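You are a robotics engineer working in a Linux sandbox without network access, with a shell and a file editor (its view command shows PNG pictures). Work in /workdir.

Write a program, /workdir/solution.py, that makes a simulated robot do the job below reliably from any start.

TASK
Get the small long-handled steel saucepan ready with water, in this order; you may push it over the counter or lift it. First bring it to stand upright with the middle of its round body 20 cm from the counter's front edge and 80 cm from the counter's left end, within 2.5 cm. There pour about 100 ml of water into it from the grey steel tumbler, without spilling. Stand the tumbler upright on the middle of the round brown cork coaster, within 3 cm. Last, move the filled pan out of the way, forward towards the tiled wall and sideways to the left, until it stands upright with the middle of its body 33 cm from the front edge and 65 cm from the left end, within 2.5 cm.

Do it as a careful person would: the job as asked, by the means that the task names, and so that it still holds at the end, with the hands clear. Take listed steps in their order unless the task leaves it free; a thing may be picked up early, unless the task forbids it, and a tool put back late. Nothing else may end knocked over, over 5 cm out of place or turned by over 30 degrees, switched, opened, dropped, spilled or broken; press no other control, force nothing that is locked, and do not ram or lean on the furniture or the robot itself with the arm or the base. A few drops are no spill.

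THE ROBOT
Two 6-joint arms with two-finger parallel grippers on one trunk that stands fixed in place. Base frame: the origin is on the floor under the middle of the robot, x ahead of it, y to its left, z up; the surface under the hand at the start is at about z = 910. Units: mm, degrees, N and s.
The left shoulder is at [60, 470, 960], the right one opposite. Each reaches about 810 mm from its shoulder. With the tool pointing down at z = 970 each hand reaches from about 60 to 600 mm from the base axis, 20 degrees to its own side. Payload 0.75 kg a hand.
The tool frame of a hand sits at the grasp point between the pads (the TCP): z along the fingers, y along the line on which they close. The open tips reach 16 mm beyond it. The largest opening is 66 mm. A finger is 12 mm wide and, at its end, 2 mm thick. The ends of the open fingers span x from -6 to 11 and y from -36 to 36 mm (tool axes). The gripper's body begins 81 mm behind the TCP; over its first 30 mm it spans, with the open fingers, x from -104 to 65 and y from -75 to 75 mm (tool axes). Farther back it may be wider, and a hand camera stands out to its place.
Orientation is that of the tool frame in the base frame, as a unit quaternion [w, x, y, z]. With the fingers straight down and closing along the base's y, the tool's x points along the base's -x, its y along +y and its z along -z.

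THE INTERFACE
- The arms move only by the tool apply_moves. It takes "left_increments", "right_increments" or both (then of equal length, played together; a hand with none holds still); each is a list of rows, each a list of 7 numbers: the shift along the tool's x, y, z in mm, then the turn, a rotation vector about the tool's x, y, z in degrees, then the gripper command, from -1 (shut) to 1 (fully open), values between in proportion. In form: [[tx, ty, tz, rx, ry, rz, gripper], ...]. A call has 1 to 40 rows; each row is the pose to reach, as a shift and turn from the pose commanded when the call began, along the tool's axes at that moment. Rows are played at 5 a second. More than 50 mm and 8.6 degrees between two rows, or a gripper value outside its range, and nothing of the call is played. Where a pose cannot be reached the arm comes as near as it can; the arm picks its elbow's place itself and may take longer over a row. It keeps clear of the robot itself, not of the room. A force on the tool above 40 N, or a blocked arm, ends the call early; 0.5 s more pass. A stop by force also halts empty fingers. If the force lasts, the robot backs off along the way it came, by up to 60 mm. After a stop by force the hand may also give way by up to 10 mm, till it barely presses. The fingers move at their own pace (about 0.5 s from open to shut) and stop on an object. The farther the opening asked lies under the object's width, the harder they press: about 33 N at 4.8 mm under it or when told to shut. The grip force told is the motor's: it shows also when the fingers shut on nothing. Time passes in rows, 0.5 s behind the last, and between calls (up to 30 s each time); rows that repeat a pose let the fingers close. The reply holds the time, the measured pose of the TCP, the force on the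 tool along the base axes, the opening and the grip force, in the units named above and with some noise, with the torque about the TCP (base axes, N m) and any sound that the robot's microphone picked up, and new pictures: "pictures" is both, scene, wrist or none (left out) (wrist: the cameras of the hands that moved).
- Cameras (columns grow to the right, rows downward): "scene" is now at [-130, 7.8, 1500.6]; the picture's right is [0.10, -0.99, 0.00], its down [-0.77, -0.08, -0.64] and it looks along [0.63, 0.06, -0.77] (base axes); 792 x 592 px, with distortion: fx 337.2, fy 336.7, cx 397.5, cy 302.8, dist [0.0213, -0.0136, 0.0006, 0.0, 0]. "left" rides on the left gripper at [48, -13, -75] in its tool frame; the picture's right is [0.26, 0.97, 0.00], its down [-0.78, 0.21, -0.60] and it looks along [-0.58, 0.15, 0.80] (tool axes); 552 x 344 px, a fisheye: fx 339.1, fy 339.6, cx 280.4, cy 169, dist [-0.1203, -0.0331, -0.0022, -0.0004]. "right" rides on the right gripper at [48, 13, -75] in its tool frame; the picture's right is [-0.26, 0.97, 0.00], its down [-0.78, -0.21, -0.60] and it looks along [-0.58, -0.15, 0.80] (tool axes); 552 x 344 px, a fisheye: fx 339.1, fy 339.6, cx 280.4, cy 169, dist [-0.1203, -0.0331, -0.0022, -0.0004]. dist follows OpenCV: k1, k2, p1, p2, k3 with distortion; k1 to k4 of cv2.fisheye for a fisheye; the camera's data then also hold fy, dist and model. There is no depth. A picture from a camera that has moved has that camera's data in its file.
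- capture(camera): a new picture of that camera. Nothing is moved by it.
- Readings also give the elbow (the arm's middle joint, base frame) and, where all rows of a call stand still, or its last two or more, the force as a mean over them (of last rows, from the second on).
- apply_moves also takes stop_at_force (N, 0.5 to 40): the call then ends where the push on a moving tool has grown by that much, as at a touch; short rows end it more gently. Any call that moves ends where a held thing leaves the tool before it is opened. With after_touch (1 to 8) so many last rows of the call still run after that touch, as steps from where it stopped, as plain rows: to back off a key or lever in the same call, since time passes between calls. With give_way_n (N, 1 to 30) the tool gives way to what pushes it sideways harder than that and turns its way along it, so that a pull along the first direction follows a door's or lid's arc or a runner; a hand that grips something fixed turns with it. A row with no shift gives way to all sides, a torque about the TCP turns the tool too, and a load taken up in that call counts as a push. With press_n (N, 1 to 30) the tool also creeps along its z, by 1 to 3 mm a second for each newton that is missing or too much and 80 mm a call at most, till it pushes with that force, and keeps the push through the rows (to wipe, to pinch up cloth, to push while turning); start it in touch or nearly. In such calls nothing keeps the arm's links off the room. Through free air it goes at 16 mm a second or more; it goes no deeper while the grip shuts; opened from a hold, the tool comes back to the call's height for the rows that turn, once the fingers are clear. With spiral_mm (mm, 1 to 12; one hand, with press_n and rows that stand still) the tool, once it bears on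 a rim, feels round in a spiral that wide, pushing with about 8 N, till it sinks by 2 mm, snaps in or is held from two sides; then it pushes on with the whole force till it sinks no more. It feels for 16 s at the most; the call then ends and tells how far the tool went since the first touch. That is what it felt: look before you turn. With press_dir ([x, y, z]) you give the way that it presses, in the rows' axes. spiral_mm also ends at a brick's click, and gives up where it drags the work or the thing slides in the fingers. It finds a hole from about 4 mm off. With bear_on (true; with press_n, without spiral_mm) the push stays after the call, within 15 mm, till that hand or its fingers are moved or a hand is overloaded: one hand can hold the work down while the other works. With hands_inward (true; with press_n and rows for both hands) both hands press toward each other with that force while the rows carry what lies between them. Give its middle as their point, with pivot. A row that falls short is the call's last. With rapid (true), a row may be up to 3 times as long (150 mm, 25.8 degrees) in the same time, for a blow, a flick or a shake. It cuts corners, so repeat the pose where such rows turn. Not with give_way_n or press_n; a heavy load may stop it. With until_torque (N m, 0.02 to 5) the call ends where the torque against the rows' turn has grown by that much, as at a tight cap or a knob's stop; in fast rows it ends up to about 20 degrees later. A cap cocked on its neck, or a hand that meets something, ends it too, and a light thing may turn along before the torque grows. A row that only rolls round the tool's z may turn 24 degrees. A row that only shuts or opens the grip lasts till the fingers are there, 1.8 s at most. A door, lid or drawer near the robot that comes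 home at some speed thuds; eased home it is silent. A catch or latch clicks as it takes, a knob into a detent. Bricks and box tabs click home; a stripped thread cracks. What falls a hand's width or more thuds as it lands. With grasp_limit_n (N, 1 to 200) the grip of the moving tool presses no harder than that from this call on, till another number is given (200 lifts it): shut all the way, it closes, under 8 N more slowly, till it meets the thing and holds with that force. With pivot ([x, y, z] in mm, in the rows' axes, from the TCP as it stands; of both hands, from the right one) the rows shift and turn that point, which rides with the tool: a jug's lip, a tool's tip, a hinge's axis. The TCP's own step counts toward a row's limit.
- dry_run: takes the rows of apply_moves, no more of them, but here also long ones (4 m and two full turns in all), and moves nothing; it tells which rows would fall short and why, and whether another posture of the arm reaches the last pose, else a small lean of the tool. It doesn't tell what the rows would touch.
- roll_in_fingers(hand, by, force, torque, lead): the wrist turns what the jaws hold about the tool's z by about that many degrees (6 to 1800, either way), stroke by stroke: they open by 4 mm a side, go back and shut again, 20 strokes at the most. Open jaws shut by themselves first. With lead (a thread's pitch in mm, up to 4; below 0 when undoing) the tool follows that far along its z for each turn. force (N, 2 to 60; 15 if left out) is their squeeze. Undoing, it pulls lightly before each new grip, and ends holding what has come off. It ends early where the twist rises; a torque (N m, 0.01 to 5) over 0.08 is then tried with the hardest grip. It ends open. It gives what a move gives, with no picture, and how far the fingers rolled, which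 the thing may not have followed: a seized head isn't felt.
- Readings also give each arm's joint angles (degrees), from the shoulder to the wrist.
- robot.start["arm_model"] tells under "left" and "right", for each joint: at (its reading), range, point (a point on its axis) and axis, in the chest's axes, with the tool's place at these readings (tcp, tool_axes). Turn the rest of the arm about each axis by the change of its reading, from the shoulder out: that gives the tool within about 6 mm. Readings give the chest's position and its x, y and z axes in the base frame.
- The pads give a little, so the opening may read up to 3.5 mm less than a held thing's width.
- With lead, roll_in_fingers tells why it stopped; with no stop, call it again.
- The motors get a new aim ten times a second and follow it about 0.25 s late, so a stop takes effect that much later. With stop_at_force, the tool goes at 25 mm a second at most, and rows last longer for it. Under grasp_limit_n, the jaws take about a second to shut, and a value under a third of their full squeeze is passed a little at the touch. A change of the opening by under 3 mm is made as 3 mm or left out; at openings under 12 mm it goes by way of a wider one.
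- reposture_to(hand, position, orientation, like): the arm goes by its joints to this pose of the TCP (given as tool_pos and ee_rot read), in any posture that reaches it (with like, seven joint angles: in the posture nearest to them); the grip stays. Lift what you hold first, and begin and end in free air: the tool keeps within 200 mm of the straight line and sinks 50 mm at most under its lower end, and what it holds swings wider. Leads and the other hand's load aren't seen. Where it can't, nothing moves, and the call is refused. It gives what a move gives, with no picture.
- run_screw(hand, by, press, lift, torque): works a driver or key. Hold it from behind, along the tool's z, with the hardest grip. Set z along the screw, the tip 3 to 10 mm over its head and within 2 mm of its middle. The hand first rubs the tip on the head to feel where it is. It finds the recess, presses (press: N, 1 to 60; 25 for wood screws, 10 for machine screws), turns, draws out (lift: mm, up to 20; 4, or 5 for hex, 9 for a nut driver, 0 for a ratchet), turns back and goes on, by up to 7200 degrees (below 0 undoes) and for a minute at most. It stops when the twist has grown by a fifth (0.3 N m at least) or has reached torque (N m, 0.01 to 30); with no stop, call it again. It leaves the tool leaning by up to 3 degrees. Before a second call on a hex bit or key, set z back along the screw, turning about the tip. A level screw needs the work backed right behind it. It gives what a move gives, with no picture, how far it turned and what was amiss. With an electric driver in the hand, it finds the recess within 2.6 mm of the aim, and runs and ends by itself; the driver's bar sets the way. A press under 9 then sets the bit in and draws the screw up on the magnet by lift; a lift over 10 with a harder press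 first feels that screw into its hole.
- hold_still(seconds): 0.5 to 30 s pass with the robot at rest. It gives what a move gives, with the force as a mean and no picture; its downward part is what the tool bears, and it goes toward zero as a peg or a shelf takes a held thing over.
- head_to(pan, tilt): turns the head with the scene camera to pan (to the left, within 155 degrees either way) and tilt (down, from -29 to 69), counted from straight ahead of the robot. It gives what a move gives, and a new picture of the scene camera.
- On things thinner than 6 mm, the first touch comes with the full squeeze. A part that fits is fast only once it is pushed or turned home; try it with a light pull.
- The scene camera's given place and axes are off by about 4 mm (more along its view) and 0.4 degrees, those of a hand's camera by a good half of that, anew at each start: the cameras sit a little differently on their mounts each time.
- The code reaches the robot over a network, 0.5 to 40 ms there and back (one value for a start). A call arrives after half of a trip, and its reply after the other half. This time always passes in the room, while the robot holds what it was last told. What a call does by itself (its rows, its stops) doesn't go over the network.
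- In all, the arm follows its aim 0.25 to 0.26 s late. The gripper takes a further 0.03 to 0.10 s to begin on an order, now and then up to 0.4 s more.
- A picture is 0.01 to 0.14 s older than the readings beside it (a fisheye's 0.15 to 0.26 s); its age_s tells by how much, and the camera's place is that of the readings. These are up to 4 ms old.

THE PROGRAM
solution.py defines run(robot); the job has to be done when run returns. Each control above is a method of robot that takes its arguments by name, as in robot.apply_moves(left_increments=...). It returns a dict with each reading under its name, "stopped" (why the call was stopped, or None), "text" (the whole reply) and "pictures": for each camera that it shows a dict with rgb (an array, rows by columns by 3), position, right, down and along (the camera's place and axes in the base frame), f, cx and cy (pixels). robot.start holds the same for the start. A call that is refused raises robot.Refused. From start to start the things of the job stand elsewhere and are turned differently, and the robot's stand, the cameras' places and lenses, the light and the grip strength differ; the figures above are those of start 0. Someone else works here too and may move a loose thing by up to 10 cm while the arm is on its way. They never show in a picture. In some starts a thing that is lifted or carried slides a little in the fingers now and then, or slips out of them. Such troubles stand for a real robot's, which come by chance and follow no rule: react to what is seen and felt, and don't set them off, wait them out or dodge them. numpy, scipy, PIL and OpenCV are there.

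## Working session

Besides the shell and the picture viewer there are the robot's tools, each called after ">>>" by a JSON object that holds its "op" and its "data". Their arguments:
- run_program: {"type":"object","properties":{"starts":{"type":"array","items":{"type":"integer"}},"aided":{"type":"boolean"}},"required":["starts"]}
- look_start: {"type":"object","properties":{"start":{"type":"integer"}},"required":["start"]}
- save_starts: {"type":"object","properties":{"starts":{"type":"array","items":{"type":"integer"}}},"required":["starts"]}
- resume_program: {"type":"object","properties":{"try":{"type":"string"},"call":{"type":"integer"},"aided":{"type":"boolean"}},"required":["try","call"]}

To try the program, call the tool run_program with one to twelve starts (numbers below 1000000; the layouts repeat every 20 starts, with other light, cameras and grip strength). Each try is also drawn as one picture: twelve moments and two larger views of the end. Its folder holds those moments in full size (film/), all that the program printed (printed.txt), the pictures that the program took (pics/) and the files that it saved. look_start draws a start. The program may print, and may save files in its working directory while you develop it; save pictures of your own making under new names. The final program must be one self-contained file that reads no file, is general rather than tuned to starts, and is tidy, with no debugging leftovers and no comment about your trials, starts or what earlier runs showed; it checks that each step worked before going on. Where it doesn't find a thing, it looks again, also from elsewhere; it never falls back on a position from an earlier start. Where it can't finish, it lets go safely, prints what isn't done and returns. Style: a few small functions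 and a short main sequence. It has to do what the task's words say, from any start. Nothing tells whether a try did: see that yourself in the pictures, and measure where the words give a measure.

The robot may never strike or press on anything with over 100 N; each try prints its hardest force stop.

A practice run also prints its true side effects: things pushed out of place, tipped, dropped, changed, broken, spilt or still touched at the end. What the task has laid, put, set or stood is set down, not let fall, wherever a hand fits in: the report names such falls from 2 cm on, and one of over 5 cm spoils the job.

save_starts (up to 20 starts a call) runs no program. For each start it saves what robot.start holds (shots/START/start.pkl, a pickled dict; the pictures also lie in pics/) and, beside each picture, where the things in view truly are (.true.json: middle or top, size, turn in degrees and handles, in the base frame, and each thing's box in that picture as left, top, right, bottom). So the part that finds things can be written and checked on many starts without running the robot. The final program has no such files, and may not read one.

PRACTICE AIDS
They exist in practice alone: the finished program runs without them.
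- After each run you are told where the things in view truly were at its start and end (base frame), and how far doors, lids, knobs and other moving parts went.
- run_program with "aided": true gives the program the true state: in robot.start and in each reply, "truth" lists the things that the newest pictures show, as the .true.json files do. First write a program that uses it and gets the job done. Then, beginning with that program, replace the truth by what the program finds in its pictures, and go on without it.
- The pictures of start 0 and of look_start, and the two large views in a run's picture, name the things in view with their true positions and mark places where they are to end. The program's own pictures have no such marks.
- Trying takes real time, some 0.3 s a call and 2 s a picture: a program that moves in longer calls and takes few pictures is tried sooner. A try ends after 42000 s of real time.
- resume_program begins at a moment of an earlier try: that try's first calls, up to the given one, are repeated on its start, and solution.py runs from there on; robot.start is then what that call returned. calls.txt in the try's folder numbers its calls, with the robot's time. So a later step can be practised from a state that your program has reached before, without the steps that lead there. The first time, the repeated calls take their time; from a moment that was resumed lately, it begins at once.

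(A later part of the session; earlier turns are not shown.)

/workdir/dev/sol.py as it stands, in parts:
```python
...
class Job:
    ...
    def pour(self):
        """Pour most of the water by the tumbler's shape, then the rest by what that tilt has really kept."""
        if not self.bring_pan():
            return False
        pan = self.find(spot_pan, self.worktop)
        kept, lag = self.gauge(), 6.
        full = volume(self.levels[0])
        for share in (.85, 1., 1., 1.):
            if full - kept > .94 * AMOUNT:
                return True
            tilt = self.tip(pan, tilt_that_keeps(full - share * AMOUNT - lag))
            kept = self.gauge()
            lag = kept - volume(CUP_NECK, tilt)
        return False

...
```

```bash
cd /workdir; cut -c1-210 runs/014_start10/out.txt | sed -n 1,140p; ls runs/014_start10
```

```text
  1 apply t=1 l n=4 p=[262,470,1168] q=[0,-25,94,0,112,0] F=15 op=66.0
  2 apply t=4 r n=11 p=[260,-472,1167] q=[-1,-26,94,1,112,-1] F=15 op=66.0
  3 head_ P=[342,138,959] y90 t0 T=[495,-350,957] t0 M=[505,-237,913]
  4 head_ P=[342,138,959] y90 t0 T=[495,-350,957] t0 M=[505,-237,913]
   ## spot_corner [279.4 753.2 910. ] 2.91
   ## >take_tumbler
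  5 head_ P=[342,138,959] y90 t0 T=[495,-350,957] t0 M=[505,-237,913]
   ## spot_tumbler [ 496.7 -361.4  910. ] 1.61
  6 apply t=11 r n=16 p=[423,-394,1104] q=[-1,-29,129,54,30,-63] F=7 op=66.0
  7 head_ P=[342,138,959] y90 t0 T=[495,-350,957] t0 M=[505,-237,913]
   ## spot_tumbler [ 496.8 -361.4  910. ] 1.64
  8 apply t=15 r n=9 p=[428,-399,962] q=[-1,-12,147,119,26,-136] F=9 op=66.0
  9 head_ P=[342,138,959] y90 t0 T=[495,-350,957] t0 M=[505,-237,913]
   ## spot_tumbler [ 496.7 -361.5  910. ] 1.67
 10 captu right P=[342,138,959] y90 t0 T=[495,-350,957] t0 M=[505,-237,913]
   ## sight_outline [ 489.1 -345.6  944.1] 1.11
 11 apply t=18 r n=6 p=[434,-371,942] q=[6,-7,147,137,26,-150] F=7 op=66.0
 12 apply t=19 r n=5 p=[455,-362,943] q=[7,-3,142,137,25,-149] F=12 op=66.0
 13 captu right P=[342,138,959] y90 t0 T=[495,-350,957] t0 M=[505,-237,913]
   ## sight_outline [ 478.1 -346.9  940.5] 1.51
 14 apply t=21 r n=5 p=[480,-348,941] q=[10,1,137,142,24,-152] F=12 op=66.0
 15 apply t=23 r n=6 p=[480,-348,941] q=[10,1,137,142,24,-153] F=9 op=58.8
 16 apply t=26 r n=14 p=[480,-345,1077] q=[10,-14,121,45,20,-51] F=12 op=58.8
 17 apply t=28 r n=4 p=[480,-348,1095] q=[10,-16,120,45,20,-51] F=10 op=58.8
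 18 apply t=30 r n=8 p=[441,-468,1100] q=[-9,-27,130,49,23,-55] F=16 op=58.8
   ## >slide_pan (200.0, 800.0)
 19 head_ P=[342,138,959] y90 t0 T=[452,-468,1110] t2 M=[505,-237,913]
   ## spot_pan [344.5 133.6 910. ] 1.74
   ## >take_handle [344.5 133.6 910. ]
 20 head_ P=[342,138,959] y90 t0 T=[452,-468,1109] t2 M=[505,-237,913]
   ## spot_handle 90.0 2.42
 21 apply t=37 l n=22 p=[341,323,1087] q=[13,-14,103,24,85,-78] F=13 op=66.0
 22 head_ P=[342,138,959] y90 t0 T=[451,-468,1109] t2 M=[505,-237,913]
   ## spot_pan [344.5 133.7 910. ] 1.71
 23 apply t=39 l n=4 p=[348,296,1036] q=[17,-11,110,25,73,-79] F=8 op=66.0
 24 head_ P=[386,90,959] y87 t0 T=[450,-468,1109] t2 M=[505,-237,913]
   ## spot_pan [389.7  83.7 910. ] 1.83
   ## PRINT Trouble: the pan has moved
 25 apply t=43 l n=12 p=[350,338,1125] q=[9,-11,94,25,94,-78] F=9 op=66.0
 26 apply t=48 l n=22 p=[259,470,1170] q=[-1,-26,94,1,112,-1] F=10 op=66.0
 27 apply t=49 r n=4 p=[438,-470,1099] q=[-9,-28,130,48,24,-55] F=7 op=58.8
   ## >slide_pan (200.0, 800.0)
 28 head_ P=[386,90,959] y87 t0 T=[449,-469,1109] t1 M=[505,-237,913]
   ## spot_pan [389.7  83.7 910. ] 1.82
   ## >take_handle [389.7  83.7 910. ]
 29 head_ P=[386,90,959] y87 t0 T=[449,-469,1109] t1 M=[505,-237,913]
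   ## spot_handle 87.5 1.68
 30 apply t=56 l n=22 p=[395,274,1089] q=[18,-1,89,23,85,-74] F=16 op=66.0
 31 head_ P=[386,90,959] y87 t0 T=[450,-470,1109] t1 M=[505,-237,913]
   ## spot_pan [389.6  83.7 910. ] 1.81
 32 apply t=59 l n=4 p=[401,246,1036] q=[22,2,95,24,74,-76] F=7 op=66.0
 33 apply t=60 l n=4 p=[396,246,1029] q=[22,2,97,25,74,-76] F=8 op=66.0
 34 head_ P=[386,90,959] y87 t0 T=[450,-470,1109] t1 M=[505,-237,913]
   ## spot_pan [389.5  83.7 910. ] 1.82
 35 apply t=63 l n=4 p=[397,236,1008] q=[24,4,99,25,70,-76] F=7 op=66.0
 36 head_ P=[386,90,959] y87 t0 T=[450,-470,1109] t1 M=[505,-237,913]
   ## spot_pan [389.5  83.7 910. ] 1.82
 37 apply t=65 l n=4 p=[397,223,982] q=[25,6,101,26,65,-76] F=8 op=66.0
 38 apply t=67 l n=6 p=[397,223,981] q=[25,6,102,26,64,-77] F=5 op=24.8
   ## <take_handle 87.47828702189405
 39 head_ P=[387,90,959] y86 t0 T=[450,-470,1109] t1 M=[505,-237,913]
   ## spot_pan [390.8  83.9 910. ] 1.84
 40 apply t=70 l n=6 p=[393,192,979] q=[31,6,102,23,58,-61] F=7 op=24.8
 41 apply t=72 l n=7 p=[388,153,979] q=[38,8,100,17,53,-42] F=16 op=24.8
 42 apply t=74 l n=7 p=[392,109,982] q=[45,12,93,8,51,-21] F=17 op=24.4
 43 apply t=76 l n=7 p=[393,60,983] q=[51,18,84,0,52,0] F=21 op=24.4
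 44 head_ P=[469,-53,964] y127 t2 T=[450,-470,1109] t1 M=[505,-237,913]
   ## spot_pan [478.2 -60.9 910. ] 1.92
 45 apply t=78 l n=4 p=[392,66,973] q=[50,18,86,0,51,-2] F=21 op=24.4
 46 apply t=80 l n=4 p=[396,73,976] q=[50,17,87,0,52,-2] F=21 op=24.4
 47 apply t=81 l n=4 p=[396,76,979] q=[50,16,87,0,52,-1] F=18 op=24.4
 48 head_ P=[472,-36,962] y127 t1 T=[450,-470,1109] t1 M=[505,-237,913]
   ## spot_pan [479.7 -44.  910. ] 1.97
   ## <slide_pan False
 49 apply t=84 l n=6 p=[396,76,985] q=[50,16,87,0,52,-1] F=19 op=66.0
 50 apply t=87 l n=12 p=[368,111,1081] q=[49,5,83,0,66,-1] F=9 op=66.0
 51 apply t=90 l n=14 p=[259,474,1170] q=[-4,-26,94,3,112,-3] F=8 op=66.0
 52 apply t=91 r n=4 p=[438,-471,1098] q=[-9,-28,130,47,24,-54] F=7 op=58.8
   ## >slide_pan (200.0, 800.0)
 53 head_ P=[472,-33,959] y127 t0 T=[449,-470,1108] t1 M=[505,-237,913]
   ## spot_pan [476.3 -42.1 910. ] 1.89
   ## <slide_pan True
 54 apply t=94 r n=4 p=[440,-471,1094] q=[-9,-27,130,47,24,-54] F=11 op=58.8
   ## >slide_pan (200.0, 800.0)
 55 head_ P=[472,-33,959] y127 t0 T=[451,-471,1103] t2 M=[505,-237,913]
   ## spot_pan [476.3 -41.9 910. ] 1.89
   ## <slide_pan True
 56 head_ P=[472,-33,959] y127 t0 T=[451,-471,1103] t2 M=[505,-237,913]
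   ## spot_pan [476.3 -41.9 910. ] 1.88
   ## >gauge
 57 apply t=104 r n=35 p=[242,164,1085] q=[74,26,68,-1,26,0] F=26 op=58.8
 58 apply t=105 r n=4 p=[235,168,1090] q=[75,26,67,0,26,0] F=10 op=58.8
 59 apply t=108 l n=15 p=[200,219,1253] q=[62,-5,56,-1,123,1] F=24 op=66.0
 60 hold_ t=110 r n=0 p=[234,168,1090] q=[75,26,66,0,26,0] F=7 op=58.8
 61 captu left P=[472,-33,959] y127 t0 T=[246,167,1102] t3 M=[505,-237,913]
   ## sight_level 55.0 1.39
   ## <gauge 138.01260693490102
   ## >tip [476.3 -41.9 910. ] 67.75199470247614
 62 apply t=115 r n=21 p=[517,-98,1086] q=[43,12,98,-106,13,95] F=2 op=58.8
 63 apply t=116 r n=4 p=[520,-102,1086] q=[43,12,99,-114,16,103] F=4 op=58.8
 64 apply t=118 r n=4 p=[519,-102,1078] q=[44,12,100,-116,16,104] F=3 op=58.8
 65 head_ P=[472,-33,959] y127 t0 T=[535,-113,1091] t20 M=[505,-237,913]
   ## spot_pan [476.3 -42.1 910. ] 1.81
 66 apply t=126 r n=32 p=[517,-100,1055] q=[44,14,102,-125,17,57] F=4 op=58.4
 67 hold_ t=128 r n=0 p=[517,-100,1055] q=[44,14,102,-125,17,57] F=3 op=58.4
 68 apply t=131 r n=14 p=[520,-99,1066] q=[44,13,99,-103,15,90] F=8 op=58.4
 69 apply t=132 r n=4 p=[518,-100,1094] q=[44,11,98,-102,14,89] F=9 op=58.4
   ## <tip 67.65958381497991
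   ## >gauge
 70 apply t=137 r n=21 p=[234,159,1116] q=[75,23,68,-4,25,2] F=24 op=58.4
 71 apply t=138 r n=4 p=[232,166,1095] q=[75,26,67,1,25,-1] F=24 op=58.4
 72 apply t=140 l n=4 p=[202,219,1259] q=[61,-4,54,0,124,0] F=24 op=66.0
 73 hold_ t=141 r n=0 p=[232,167,1095] q=[75,26,67,1,25,-1] F=20 op=58.4
 74 captu left P=[472,-33,959] y127 t0 T=[243,166,1106] t2 M=[505,-237,913]
   ## sight_level 25.9 1.38
   ## <gauge 57.64991874591718
   ## >tip [476.3 -41.9 910. ] 73.26881491610966
 75 apply t=146 r n=21 p=[518,-100,1087] q=[44,12,98,-104,14,93] F=3 op=58.4
 76 apply t=147 r n=4 p=[518,-101,1085] q=[44,12,100,-115,15,104] F=5 op=58.4
 77 apply t=149 r n=4 p=[519,-102,1074] q=[44,12,100,-116,16,104] F=5 op=58.4
 78 head_ P=[472,-33,959] y127 t0 T=[535,-112,1087] t19 M=[505,-237,913]
   ## spot_pan [476.4 -42.2 910. ] 1.87
 79 apply t=157 r n=32 p=[520,-102,1054] q=[44,14,102,-124,18,50] F=3 op=58.4
 80 hold_ t=159 r n=0 p=[520,-102,1054] q=[44,14,102,-124,18,50] F=5 op=58.4
 81 apply t=162 r n=15 p=[520,-98,1066] q=[44,13,98,-103,14,91] F=10 op=58.4
 82 apply t=164 r n=4 p=[518,-100,1096] q=[44,11,98,-102,14,90] F=11 op=58.4
   ## <tip 73.36714080166743
   ## >gauge
 83 apply t=169 r n=21 p=[234,161,1111] q=[75,24,68,-4,25,2] F=23 op=58.4
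 84 apply t=170 r n=4 p=[232,166,1098] q=[75,25,67,0,25,0] F=14 op=58.4
 85 apply t=171 l n=4 p=[202,219,1261] q=[61,-4,53,0,125,0] F=24 op=66.0
 86 hold_ t=173 r n=0 p=[232,166,1097] q=[75,26,67,0,25,0] F=12 op=58.4
 87 captu left P=[472,-33,959] y127 t0 T=[243,165,1108] t2 M=[505,-237,913]
   ## sight_level 16.6 1.39
   ## <gauge 34.554768483157744
 88 apply t=177 l n=15 p=[263,467,1168] q=[0,-25,94,1,112,0] F=12 op=66.0
 89 apply t=184 r n=35 p=[437,-471,1084] q=[-10,-27,132,50,24,-57] F=14 op=58.4
 90 apply t=185 r n=4 p=[440,-472,1093] q=[-9,-27,130,48,24,-54] F=11 op=58.4
   ## >stand_tumbler
 91 head_ P=[472,-33,959] y127 t0 T=[451,-471,1103] t2 M=[505,-237,913]
calls.txt
film
film.png
log.pkl
out.txt
pics
printed.txt
solution.py
```

```bash
cd /workdir; sed -i 's/for share in (.85, 1., 1., 1.):/for share in (.85, .98, .98, .98):/; s/if full - kept > .94 \* AMOUNT:/if full - kept > .93 * AMOUNT:/' dev/sol.py; cat dev/sol.py dev/wrap.py > solution.py; grep -n "share in (.85" -A2 solution.py
```

```text
532:        for share in (.85, .98, .98, .98):
533-            if full - kept > .93 * AMOUNT:
534-                return True
```

>>> {"op": "run_program", "data": {"starts": [20,25,28,35,38,41,62,83,104,126,147,169], "aided": true}}

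```text
start 20: the program ran to its end; ended at 200 s after 109 calls; force stops 0; side effects: none; picture: runs/015_start20/film.png
truly, at the start (base frame, mm): milk pan middle [444.0, 203.0, 959.0], turned 90.0 degrees; granite counter top [670.0, -100.0, 910.0], turned -90.0 degrees; steel tumbler middle [436.0, -160.0, 957.0], turned -61.0 degrees; coaster middle [595.0, -35.0, 913.0], turned -2.0 degrees; kitchen scale tare button middle [578.0, 359.0, 929.0], slid to -0.0 (shut 0.0, open 2.0)
truly, at the end (base frame, mm): milk pan middle [539.0, 236.0, 959.0], turned 153.0 degrees; granite counter top [670.0, -100.0, 910.0], turned -90.0 degrees; steel tumbler middle [601.0, -46.0, 963.0], turned -54.0 degrees; coaster middle [595.0, -35.0, 913.0], turned -2.0 degrees; kitchen scale tare button middle [578.0, 359.0, 929.0], slid to -0.0 (shut 0.0, open 2.0)
truly, parts that move: kitchen scale tare button slides from 0 (shut) to 2 (open) mm: -0 at the start, -0 to -0 on the way, -0 at the end; kettle switch turns from 0 (shut) to 14 (open) degrees: 0 at the start, 0 to 0 on the way, 0 at the end; grinder dial turns from 0 (shut) to 144 (open) degrees: 0 at the start, 0 to 0 on the way, 0 at the end; narrow unit drawer slides from 0 (shut) to 475 (open) mm: 0 at the start, 0 to 0 on the way, 0 at the end; top drawer slides from 0 (shut) to 475 (open) mm: 0 at the start, 0 to 0 on the way, 0 at the end; kettle lid turns from 0 (shut) to 82 (open) degrees: -0 at the start, -0 to -0 on the way, -0 at the end; second drawer slides from 0 (shut) to 475 (open) mm: 0 at the start, 0 to 0 on the way, 0 at the end
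Done, with 99 ml in the pan.

start 25: the program ran to its end; ended at 206 s after 113 calls; force stops 0; side effects: none; picture: runs/015_start25/film.png
truly, at the start (base frame, mm): milk pan middle [550.0, 170.0, 959.0], turned 90.0 degrees; granite counter top [670.0, -100.0, 910.0], turned -90.0 degrees; steel tumbler middle [486.0, -269.0, 957.0], turned -37.0 degrees; coaster middle [716.0, -111.0, 913.0], turned 75.0 degrees; mortar middle [640.0, 660.0, 955.0], turned -90.0 degrees
truly, at the end (base frame, mm): milk pan middle [542.0, 241.0, 959.0], turned 154.0 degrees; granite counter top [670.0, -100.0, 910.0], turned -90.0 degrees; steel tumbler middle [723.0, -112.0, 963.0], turned -45.0 degrees; coaster middle [716.0, -111.0, 913.0], turned 75.0 degrees; kitchen scale tare button middle [578.0, 359.0, 929.0], slid to -0.0 (shut 0.0, open 2.0)
truly, parts that move: kitchen scale tare button slides from 0 (shut) to 2 (open) mm: -0 at the start, -0 to -0 on the way, -0 at the end; kettle switch turns from 0 (shut) to 14 (open) degrees: 0 at the start, 0 to 0 on the way, 0 at the end; narrow unit drawer slides from 0 (shut) to 475 (open) mm: 0 at the start, 0 to 0 on the way, 0 at the end; grinder dial turns from 0 (shut) to 144 (open) degrees: 0 at the start, 0 to 0 on the way, 0 at the end; top drawer slides from 0 (shut) to 475 (open) mm: 0 at the start, 0 to 0 on the way, 0 at the end; kettle lid turns from 0 (shut) to 82 (open) degrees: -0 at the start, -0 to -0 on the way, -0 at the end; second drawer slides from 0 (shut) to 475 (open) mm: 0 at the start, 0 to 0 on the way, 0 at the end
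Done, with 123 ml in the pan.

start 28: the program ran to its end; ended at 290 s after 161 calls; force stops 0; side effects: none; picture: runs/015_start28/film.png
truly, at the start (base frame, mm): milk pan middle [389.0, 220.0, 959.0], turned 90.0 degrees; granite counter top [620.0, -150.0, 910.0], turned -90.0 degrees; steel tumbler middle [458.0, -72.0, 957.0], turned -48.0 degrees; coaster middle [565.0, -240.0, 913.0], turned -146.0 degrees; teaspoon middle [605.0, -455.0, 918.0], turned 6.0 degrees; kitchen scale tare button middle [528.0, 309.0, 929.0], slid to -0.0 (shut 0.0, open 2.0)
truly, at the end (base frame, mm): milk pan middle [494.0, 200.0, 959.0], turned 147.0 degrees; granite counter top [620.0, -150.0, 910.0], turned -90.0 degrees; steel tumbler middle [554.0, -253.0, 963.0], turned -66.0 degrees; coaster middle [566.0, -240.0, 913.0], turned -145.0 degrees; kitchen scale tare button middle [528.0, 309.0, 929.0], slid to -0.0 (shut 0.0, open 2.0); mortar middle [590.0, 610.0, 955.0], turned -90.0 degrees; kitchen scale middle [610.0, 370.0, 919.0], turned -86.0 degrees; top drawer middle [472.0, 490.0, 779.0], slid to 0.0 (shut 0.0, open 475.0)
truly, parts that move: kitchen scale tare button slides from 0 (shut) to 2 (open) mm: -0 at the start, -0 to -0 on the way, -0 at the end; top drawer slides from 0 (shut) to 475 (open) mm: 0 at the start, 0 to 0 on the way, 0 at the end; kettle switch turns from 0 (shut) to 14 (open) degrees: 0 at the start, 0 to 0 on the way, 0 at the end; grinder dial turns from 0 (shut) to 144 (open) degrees: 0 at the start, 0 to 0 on the way, 0 at the end; kettle lid turns from 0 (shut) to 82 (open) degrees: -0 at the start, -0 to -0 on the way, -0 at the end; second drawer slides from 0 (shut) to 475 (open)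 mm: 0 at the start, 0 to 0 on the way, 0 at the end
Trouble: the pan has moved
Trouble: the right hand doesn't feel the counter where it should be
Done, with 99 ml in the pan.

start 35: the program ran to its end; ended at 527 s after 256 calls; force stops 0; side effects: none; picture: runs/015_start35/film.png
truly, at the start (base frame, mm): milk pan middle [408.0, 307.0, 959.0], turned 90.0 degrees; granite counter top [620.0, -100.0, 910.0], turned -90.0 degrees; steel tumbler middle [316.0, -100.0, 957.0], turned -37.0 degrees; coaster middle [573.0, -20.0, 913.0], turned 157.0 degrees; kitchen scale tare button middle [528.0, 359.0, 929.0], slid to -0.0 (shut 0.0, open 2.0); teaspoon middle [605.0, -405.0, 918.0], turned 6.0 degrees; tea strainer middle [635.0, -570.0, 934.0], turned -2.0 degrees
truly, at the end (base frame, mm): milk pan middle [381.0, 116.0, 959.0], turned 130.0 degrees; granite counter top [620.0, -100.0, 910.0], turned -90.0 degrees; steel tumbler middle [359.0, -225.0, 957.0], turned -53.0 degrees; coaster middle [573.0, -20.0, 913.0], turned 157.0 degrees; kitchen scale tare button middle [528.0, 359.0, 929.0], slid to -0.0 (shut 0.0, open 2.0); kitchen scale middle [610.0, 420.0, 919.0], turned -86.0 degrees; mortar middle [590.0, 660.0, 955.0], turned -90.0 degrees; top drawer middle [472.0, 540.0, 779.0], slid to 0.0 (shut 0.0, open 475.0)
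truly, parts that move: kitchen scale tare button slides from 0 (shut) to 2 (open) mm: -0 at the start, -0 to -0 on the way, -0 at the end; top drawer slides from 0 (shut) to 475 (open) mm: 0 at the start, 0 to 0 on the way, 0 at the end; kettle switch turns from 0 (shut) to 14 (open) degrees: 0 at the start, 0 to 0 on the way, 0 at the end; narrow unit drawer slides from 0 (shut) to 475 (open) mm: 0 at the start, 0 to 0 on the way, 0 at the end; induction plate heat dial turns from 210 (shut) to 0 (open) degrees: 210 at the start, 210 to 210 on the way, 210 at the end; grinder dial turns from 0 (shut) to 144 (open) degrees: 0 at the start, 0 to 0 on the way, 0 at the end; second drawer slides from 0 (shut) to 475 (open) mm: 0 at the start, 0 to 0 on the way, 0 at the end; kettle lid turns from 0 (shut) to 82 (open) degrees: -0 at the start, -0 to -0 on the way, -0 at the end
Trouble: can't see the water in the tumbler
Trouble: can't see the water in the tumbler
Trouble: can't see the water in the tumbler
Trouble: can't see the water in the tumbler
Trouble: can't see the water in the tumbler
Trouble: can't see the water in the tumbler
Trouble: can't see the water in the tumbler
Trouble: can't see the water in the tumbler
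Not done: pour, stand tumbler, move pan aside

start 38: the program ran to its end; ended at 260 s after 135 calls; force stops 0; side effects: none; picture: runs/015_start38/film.png
truly, at the start (base frame, mm): milk pan middle [424.0, 447.0, 959.0], turned 90.0 degrees; granite counter top [670.0, 0.0, 910.0], turned -90.0 degrees; steel tumbler middle [567.0, -136.0, 957.0], turned 135.0 degrees; coaster middle [555.0, 6.0, 913.0], turned -88.0 degrees
truly, at the end (base frame, mm): milk pan middle [539.0, 330.0, 959.0], turned 160.0 degrees; steel tumbler middle [561.0, 11.0, 963.0], turned 142.0 degrees; coaster middle [555.0, 6.0, 913.0], turned -88.0 degrees; kitchen scale tare button middle [578.0, 459.0, 929.0], slid to -0.0 (shut 0.0, open 2.0)
truly, parts that move: kitchen scale tare button slides from 0 (shut) to 2 (open) mm: -0 at the start, -0 to -0 on the way, -0 at the end; kettle switch turns from 0 (shut) to 14 (open) degrees: 0 at the start, 0 to 0 on the way, 0 at the end; grinder dial turns from 0 (shut) to 144 (open) degrees: 0 at the start, 0 to 0 on the way, 0 at the end; kettle lid turns from 0 (shut) to 82 (open) degrees: -0 at the start, -0 to -0 on the way, -0 at the end; induction plate heat dial turns from 210 (shut) to 0 (open) degrees: 210 at the start, 210 to 210 on the way, 210 at the end; narrow unit drawer slides from 0 (shut) to 475 (open) mm: 0 at the start, 0 to 0 on the way, 0 at the end; top drawer slides from 0 (shut) to 475 (open) mm: 0 at the start, 0 to 0 on the way, 0 at the end; second drawer slides from 0 (shut) to 475 (open) mm: 0 at the start, 0 to 0 on the way, 0 at the end
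Done, with 104 ml in the pan.

start 41: the program ran to its end; ended at 194 s after 106 calls; force stops 0; side effects: none; picture: runs/015_start41/film.png
truly, at the start (base frame, mm): milk pan middle [371.0, 202.0, 959.0], turned 90.0 degrees; granite counter top [620.0, -50.0, 910.0], turned -90.0 degrees; steel tumbler middle [393.0, -10.0, 957.0], turned 166.0 degrees; coaster middle [579.0, -166.0, 913.0], turned -28.0 degrees; kitchen scale tare button middle [528.0, 409.0, 929.0], slid to -0.0 (shut 0.0, open 2.0); teaspoon middle [605.0, -355.0, 918.0], turned 6.0 degrees; tea strainer middle [635.0, -520.0, 934.0], turned -2.0 degrees
truly, at the end (base frame, mm): milk pan middle [493.0, 286.0, 959.0], turned 155.0 degrees; granite counter top [620.0, -50.0, 910.0], turned -90.0 degrees; steel tumbler middle [577.0, -175.0, 963.0], turned 145.0 degrees; coaster middle [579.0, -166.0, 913.0], turned -28.0 degrees; kitchen scale tare button middle [528.0, 409.0, 929.0], slid to -0.0 (shut 0.0, open 2.0); kitchen scale middle [610.0, 470.0, 919.0], turned -86.0 degrees
truly, parts that move: kitchen scale tare button slides from 0 (shut) to 2 (open) mm: -0 at the start, -0 to -0 on the way, -0 at the end; kettle switch turns from 0 (shut) to 14 (open) degrees: 0 at the start, 0 to 0 on the way, 0 at the end; grinder dial turns from 0 (shut) to 144 (open) degrees: 0 at the start, 0 to 0 on the way, 0 at the end; narrow unit drawer slides from 0 (shut) to 475 (open) mm: 0 at the start, 0 to 0 on the way, 0 at the end; top drawer slides from 0 (shut) to 475 (open) mm: 0 at the start, 0 to 0 on the way, 0 at the end; kettle lid turns from 0 (shut) to 82 (open) degrees: -0 at the start, -0 to -0 on the way, -0 at the end; induction plate heat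 dial turns from 210 (shut) to 0 (open) degrees: 210 at the start, 210 to 210 on the way, 210 at the end; second drawer slides from 0 (shut) to 475 (open) mm: 0 at the start, 0 to 0 on the way, 0 at the end
Done, with 114 ml in the pan.

start 62: the program ran to its end; ended at 277 s after 148 calls; force stops 0; side effects: none; picture: runs/015_start62/film.png
truly, at the start (base frame, mm): milk pan middle [372.0, 292.0, 959.0], turned 90.0 degrees; granite counter top [620.0, -150.0, 910.0], turned -90.0 degrees; steel tumbler middle [358.0, -249.0, 957.0], turned 127.0 degrees; coaster middle [640.0, -165.0, 913.0], turned 99.0 degrees; teaspoon middle [605.0, -455.0, 918.0], turned 6.0 degrees; kitchen scale tare button middle [528.0, 309.0, 929.0], slid to -0.0 (shut 0.0, open 2.0)
truly, at the end (base frame, mm): milk pan middle [499.0, 198.0, 959.0], turned 147.0 degrees; granite counter top [620.0, -150.0, 910.0], turned -90.0 degrees; steel tumbler middle [644.0, -172.0, 963.0], turned 115.0 degrees; coaster middle [639.0, -166.0, 913.0], turned 99.0 degrees; kitchen scale tare button middle [528.0, 309.0, 929.0], slid to -0.0 (shut 0.0, open 2.0); mortar middle [590.0, 610.0, 955.0], turned -90.0 degrees; kitchen scale middle [610.0, 370.0, 919.0], turned -86.0 degrees; top drawer middle [472.0, 490.0, 779.0], slid to 0.0 (shut 0.0, open 475.0)
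truly, parts that move: kitchen scale tare button slides from 0 (shut) to 2 (open) mm: -0 at the start, -0 to -0 on the way, -0 at the end; top drawer slides from 0 (shut) to 475 (open) mm: 0 at the start, 0 to 0 on the way, 0 at the end; kettle switch turns from 0 (shut) to 14 (open) degrees: 0 at the start, 0 to 0 on the way, 0 at the end; second drawer slides from 0 (shut) to 475 (open) mm: 0 at the start, 0 to 0 on the way, 0 at the end; grinder dial turns from 0 (shut) to 144 (open) degrees: 0 at the start, 0 to 0 on the way, 0 at the end; kettle lid turns from 0 (shut) to 82 (open) degrees: -0 at the start, -0 to -0 on the way, -0 at the end
Done, with 99 ml in the pan.

start 83: the program ran to its end; ended at 241 s after 133 calls; force stops 0; side effects: none; picture: runs/015_start83/film.png
truly, at the start (base frame, mm): milk pan middle [363.0, 160.0, 959.0], turned 90.0 degrees; granite counter top [620.0, -150.0, 910.0], turned -90.0 degrees; steel tumbler middle [380.0, -168.0, 957.0], turned -67.0 degrees; coaster middle [623.0, -189.0, 913.0], turned 119.0 degrees; teaspoon middle [605.0, -455.0, 918.0], turned 6.0 degrees; kitchen scale tare button middle [528.0, 309.0, 929.0], slid to -0.0 (shut 0.0, open 2.0)
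truly, at the end (base frame, mm): milk pan middle [489.0, 200.0, 959.0], turned 146.0 degrees; granite counter top [620.0, -150.0, 910.0], turned -90.0 degrees; steel tumbler middle [627.0, -189.0, 963.0], turned -87.0 degrees; coaster middle [623.0, -189.0, 913.0], turned 119.0 degrees; kitchen scale tare button middle [528.0, 309.0, 929.0], slid to -0.0 (shut 0.0, open 2.0); mortar middle [590.0, 610.0, 955.0], turned -90.0 degrees; kitchen scale middle [610.0, 370.0, 919.0], turned -86.0 degrees; top drawer middle [472.0, 490.0, 779.0], slid to 0.0 (shut 0.0, open 475.0)
truly, parts that move: kitchen scale tare button slides from 0 (shut) to 2 (open) mm: -0 at the start, -0 to -0 on the way, -0 at the end; top drawer slides from 0 (shut) to 475 (open) mm: 0 at the start, 0 to 0 on the way, 0 at the end; kettle switch turns from 0 (shut) to 14 (open) degrees: 0 at the start, 0 to 0 on the way, 0 at the end; grinder dial turns from 0 (shut) to 144 (open) degrees: 0 at the start, 0 to 0 on the way, 0 at the end; kettle lid turns from 0 (shut) to 82 (open) degrees: -0 at the start, -0 to -0 on the way, -0 at the end; second drawer slides from 0 (shut) to 475 (open) mm: 0 at the start, 0 to 0 on the way, 0 at the end
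Done, with 108 ml in the pan.

start 104: the program ran to its end; ended at 253 s after 137 calls; force stops 0; side effects: none; picture: runs/015_start104/film.png
truly, at the start (base frame, mm): milk pan middle [331.0, 230.0, 959.0], turned 90.0 degrees; granite counter top [620.0, -50.0, 910.0], turned -90.0 degrees; steel tumbler middle [409.0, -177.0, 957.0], turned 141.0 degrees; coaster middle [664.0, -121.0, 913.0], turned 99.0 degrees; teaspoon middle [605.0, -355.0, 918.0], turned 6.0 degrees; tea strainer middle [635.0, -520.0, 934.0], turned -2.0 degrees
truly, at the end (base frame, mm): milk pan middle [493.0, 284.0, 959.0], turned 156.0 degrees; granite counter top [620.0, -50.0, 910.0], turned -90.0 degrees; steel tumbler middle [676.0, -120.0, 963.0], turned 121.0 degrees; coaster middle [664.0, -121.0, 913.0], turned 99.0 degrees; kitchen scale tare button middle [528.0, 409.0, 929.0], slid to -0.0 (shut 0.0, open 2.0); kitchen scale middle [610.0, 470.0, 919.0], turned -86.0 degrees
truly, parts that move: kitchen scale tare button slides from 0 (shut) to 2 (open) mm: -0 at the start, -0 to -0 on the way, -0 at the end; kettle switch turns from 0 (shut) to 14 (open) degrees: 0 at the start, 0 to 0 on the way, 0 at the end; right counter cupboard door turns from 0 (shut) to 108 (open) degrees: 0 at the start, 0 to 0 on the way, 0 at the end; induction plate heat dial turns from 210 (shut) to 0 (open) degrees: 210 at the start, 210 to 210 on the way, 210 at the end; narrow unit drawer slides from 0 (shut) to 475 (open) mm: 0 at the start, 0 to 0 on the way, 0 at the end; grinder dial turns from 0 (shut) to 144 (open) degrees: 0 at the start, 0 to 0 on the way, 0 at the end; top drawer slides from 0 (shut) to 475 (open) mm: 0 at the start,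 0 to 0 on the way, 0 at the end; kettle lid turns from 0 (shut) to 82 (open) degrees: -0 at the start, -0 to -0 on the way, -0 at the end
Done, with 136 ml in the pan.

start 126: the program ran to its end; ended at 231 s after 119 calls; force stops 0; side effects: none; picture: runs/015_start126/film.png
truly, at the start (base frame, mm): milk pan middle [430.0, 194.0, 959.0], turned 90.0 degrees; granite counter top [670.0, -200.0, 910.0], turned -90.0 degrees; steel tumbler middle [387.0, -247.0, 957.0], turned 158.0 degrees; coaster middle [716.0, -258.0, 913.0], turned -152.0 degrees; mortar middle [640.0, 560.0, 955.0], turned -90.0 degrees; kitchen scale tare button middle [578.0, 259.0, 929.0], slid to -0.0 (shut 0.0, open 2.0)
truly, at the end (base frame, mm): milk pan middle [545.0, 149.0, 959.0], turned 145.0 degrees; granite counter top [670.0, -200.0, 910.0], turned -90.0 degrees; steel tumbler middle [721.0, -259.0, 963.0], turned 141.0 degrees; coaster middle [716.0, -258.0, 913.0], turned -153.0 degrees
truly, parts that move: kitchen scale tare button slides from 0 (shut) to 2 (open) mm: -0 at the start, -0 to -0 on the way, -0 at the end; kettle switch turns from 0 (shut) to 14 (open) degrees: 0 at the start, 0 to 0 on the way, 0 at the end; top drawer slides from 0 (shut) to 475 (open) mm: 0 at the start, 0 to 0 on the way, 0 at the end; grinder dial turns from 0 (shut) to 144 (open) degrees: 0 at the start, 0 to 0 on the way, 0 at the end; second drawer slides from 0 (shut) to 475 (open) mm: 0 at the start, 0 to 0 on the way, 0 at the end; kettle lid turns from 0 (shut) to 82 (open) degrees: -0 at the start, -0 to -0 on the way, -0 at the end
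Done, with 98 ml in the pan.

start 147: the program ran to its end; ended at 196 s after 107 calls; force stops 0; side effects: none; picture: runs/015_start147/film.png
truly, at the start (base frame, mm): milk pan middle [432.0, 365.0, 959.0], turned 90.0 degrees; granite counter top [670.0, 0.0, 910.0], turned -90.0 degrees; steel tumbler middle [505.0, -160.0, 957.0], turned 30.0 degrees; coaster middle [634.0, -130.0, 913.0], turned -167.0 degrees
truly, at the end (base frame, mm): milk pan middle [543.0, 325.0, 959.0], turned 159.0 degrees; granite counter top [670.0, 0.0, 910.0], turned -90.0 degrees; steel tumbler middle [649.0, -125.0, 963.0], turned 20.0 degrees; coaster middle [634.0, -130.0, 913.0], turned -167.0 degrees; kitchen scale tare button middle [578.0, 459.0, 929.0], slid to -0.0 (shut 0.0, open 2.0)
truly, parts that move: kitchen scale tare button slides from 0 (shut) to 2 (open) mm: -0 at the start, -0 to -0 on the way, -0 at the end; kettle switch turns from 0 (shut) to 14 (open) degrees: 0 at the start, 0 to 0 on the way, 0 at the end; induction plate heat dial turns from 210 (shut) to 0 (open) degrees: 210 at the start, 210 to 210 on the way, 210 at the end; narrow unit drawer slides from 0 (shut) to 475 (open) mm: 0 at the start, 0 to 0 on the way, 0 at the end; top drawer slides from 0 (shut) to 475 (open) mm: 0 at the start, 0 to 0 on the way, 0 at the end; grinder dial turns from 0 (shut) to 144 (open) degrees: 0 at the start, 0 to 0 on the way, 0 at the end; second drawer slides from 0 (shut) to 475 (open) mm: 0 at the start, 0 to 0 on the way, 0 at the end; kettle lid turns from 0 (shut) to 82 (open) degrees: -0 at the start, -0 to -0 on the way, -0 at the end
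Done, with 128 ml in the pan.

start 169: the program ran to its end; ended at 249 s after 133 calls; force stops 0; side effects: none; picture: runs/015_start169/film.png
truly, at the start (base frame, mm): milk pan middle [347.0, 181.0, 959.0], turned 90.0 degrees; granite counter top [620.0, -250.0, 910.0], turned -90.0 degrees; steel tumbler middle [437.0, -335.0, 957.0], turned 70.0 degrees; coaster middle [618.0, -225.0, 913.0], turned 167.0 degrees; mortar middle [590.0, 510.0, 955.0], turned -90.0 degrees; kitchen scale tare button middle [528.0, 209.0, 929.0], slid to -0.0 (shut 0.0, open 2.0); pestle middle [610.0, 625.0, 929.0], turned -2.0 degrees; top drawer middle [472.0, 390.0, 779.0], slid to 0.0 (shut 0.0, open 475.0)
truly, at the end (base frame, mm): milk pan middle [504.0, 106.0, 959.0], turned 140.0 degrees; granite counter top [620.0, -250.0, 910.0], turned -90.0 degrees; steel tumbler middle [609.0, -234.0, 963.0], turned 86.0 degrees; coaster middle [619.0, -224.0, 913.0], turned 167.0 degrees; mortar middle [590.0, 510.0, 955.0], turned -90.0 degrees; kitchen scale tare button middle [528.0, 209.0, 929.0], slid to -0.0 (shut 0.0, open 2.0)
truly, parts that move: kitchen scale tare button slides from 0 (shut) to 2 (open) mm: -0 at the start, -0 to -0 on the way, -0 at the end; top drawer slides from 0 (shut) to 475 (open) mm: 0 at the start, 0 to 0 on the way, 0 at the end; kettle switch turns from 0 (shut) to 14 (open) degrees: 0 at the start, 0 to 0 on the way, 0 at the end; grinder dial turns from 0 (shut) to 144 (open) degrees: 0 at the start, 0 to 0 on the way, 0 at the end; kettle lid turns from 0 (shut) to 82 (open) degrees: -0 at the start, -0 to -0 on the way, -0 at the end; second drawer slides from 0 (shut) to 475 (open) mm: 0 at the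 start, 0 to 0 on the way, 0 at the end
Trouble: the pan has moved
Done, with 107 ml in the pan.
```

```bash
cd /workdir/dev; python ev.py 15
```

```text
 20 corner [-6.  0.] pan1 [-6.  4.] pan2 [-6.  0.] cup [  6. -11.] lean [5, 8] ml [147, 47] = 100 tilt [66] F25 cor2.31 tum1.75 out1.44 pan1.69 han1.06 lev1.40 coa1.47
 25 corner [3. 5.] pan1 [-3.  4.] pan2 [-2.  6.] cup [ 7. -1.] lean [2, 8] ml [142, 18] = 124 tilt [67] F34 cor2.23 tum1.49 out1.47 pan1.69 han1.75 lev1.03 coa1.80
 28 corner [-5.  4.] pan1 [-6. 11.] pan2 [-5.  7.] cup [-12. -13.] lean [11, 8, 8] ml [149, 86, 50] = 99 tilt [65, 75] F26 cor2.54 tum1.72 out1.44 pan1.67 han1.12 lev1.35 coa1.57
        Trouble: the pan has moved
        Trouble: the right hand doesn't feel the counter where it should be
 35 corner [2. 7.] pan1 [-3.  7.] pan2 [-133. -143.] cup [-341.  180.] lean [7, 15, 16, 17] ml [142, 77, 81, 71] = 71 tilt [67, 67, 78, 67] F25 cor2.45 tum1.72 out1.52 pan1.70 han1.40 lev0.59
        Trouble: can't see the water in the tumbler
        Trouble: can't see the water in the tumbler
        Trouble: can't see the water in the tumbler
        Trouble: can't see the water in the tumbler
        Trouble: can't see the water in the tumbler
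        Trouble: can't see the water in the tumbler
        Trouble: can't see the water in the tumbler
        Trouble: can't see the water in the tumbler
 38 corner [-2.  2.] pan1 [-2.  0.] pan2 [-2.  2.] cup [6. 5.] lean [4, 3, 2, 2] ml [140, 53, 48, 36] = 104 tilt [67, 70, 72] F28 cor2.47 tum1.59 out1.47 pan1.67 han1.62 lev1.27 coa1.82
 41 corner [-0.  5.] pan1 [-4.  6.] pan2 [-1.  2.] cup [-2. -9.] lean [11, 9] ml [125, 10] = 115 tilt [72] F24 cor2.45 tum1.68 out1.50 pan1.83 han1.79 lev1.32 coa1.75
 62 corner [5. 2.] pan1 [ 2. -2.] pan2 [0. 5.] cup [ 5. -6.] lean [1, 1, 6, 9] ml [137, 56, 59, 38] = 99 tilt [68, 73, 81] F26 cor2.47 tum1.59 out1.40 pan1.79 han1.88 lev0.97 coa1.80
         92 !!left hand out of reach, approached as far as the arm can: row 5 (row
         93 !!left hand out of reach, approached as far as the arm can: row 2 (row
         94 !!left hand out of reach, approached as far as the arm can: row 2 (row
         95 !!left hand out of reach, approached as far as the arm can: row 3 (row
 83 corner [-1.  6.] pan1 [-6.  3.] pan2 [-11.   6.] cup [4. 0.] lean [4, 9, 11] ml [154, 92, 46] = 108 tilt [64, 73] F25 cor2.54 tum1.52 out1.35 pan1.81 han2.09 lev0.74 coa1.76
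104 corner [-5.  4.] pan1 [-7. -4.] pan2 [0. 1.] cup [12.  1.] lean [1, 1, 1, 1] ml [151, 78, 63, 15] = 136 tilt [64, 71, 74] F23 cor2.17 tum1.34 out1.21 pan1.47 han2.19 lev0.98 coa1.81
126 corner [-1.  2.] pan1 [2. 4.] pan2 [-6.  4.] cup [ 5. -1.] lean [2, 1, 1] ml [148, 61, 51] = 97 tilt [65, 68] F24 cor3.00 tum1.23 out1.45 pan1.81 han1.92 lev1.29 coa1.79
147 corner [ 7. -8.] pan1 [ 2. -9.] pan2 [ 1. -4.] cup [15.  5.] lean [6, 9] ml [143, 15] = 128 tilt [66] F27 cor2.18 tum1.82 out1.54 pan1.62 han1.89 lev1.23 coa1.91
169 corner [-1.  0.] pan1 [3. 5.] pan2 [-1.  6.] cup [-10. -10.] lean [9, 8, 8] ml [146, 57, 39] = 107 tilt [65, 68] F26 cor2.38 tum1.53 out1.57 pan1.73 han1.70 lev0.88 coa1.63
        Trouble: the pan has moved
```

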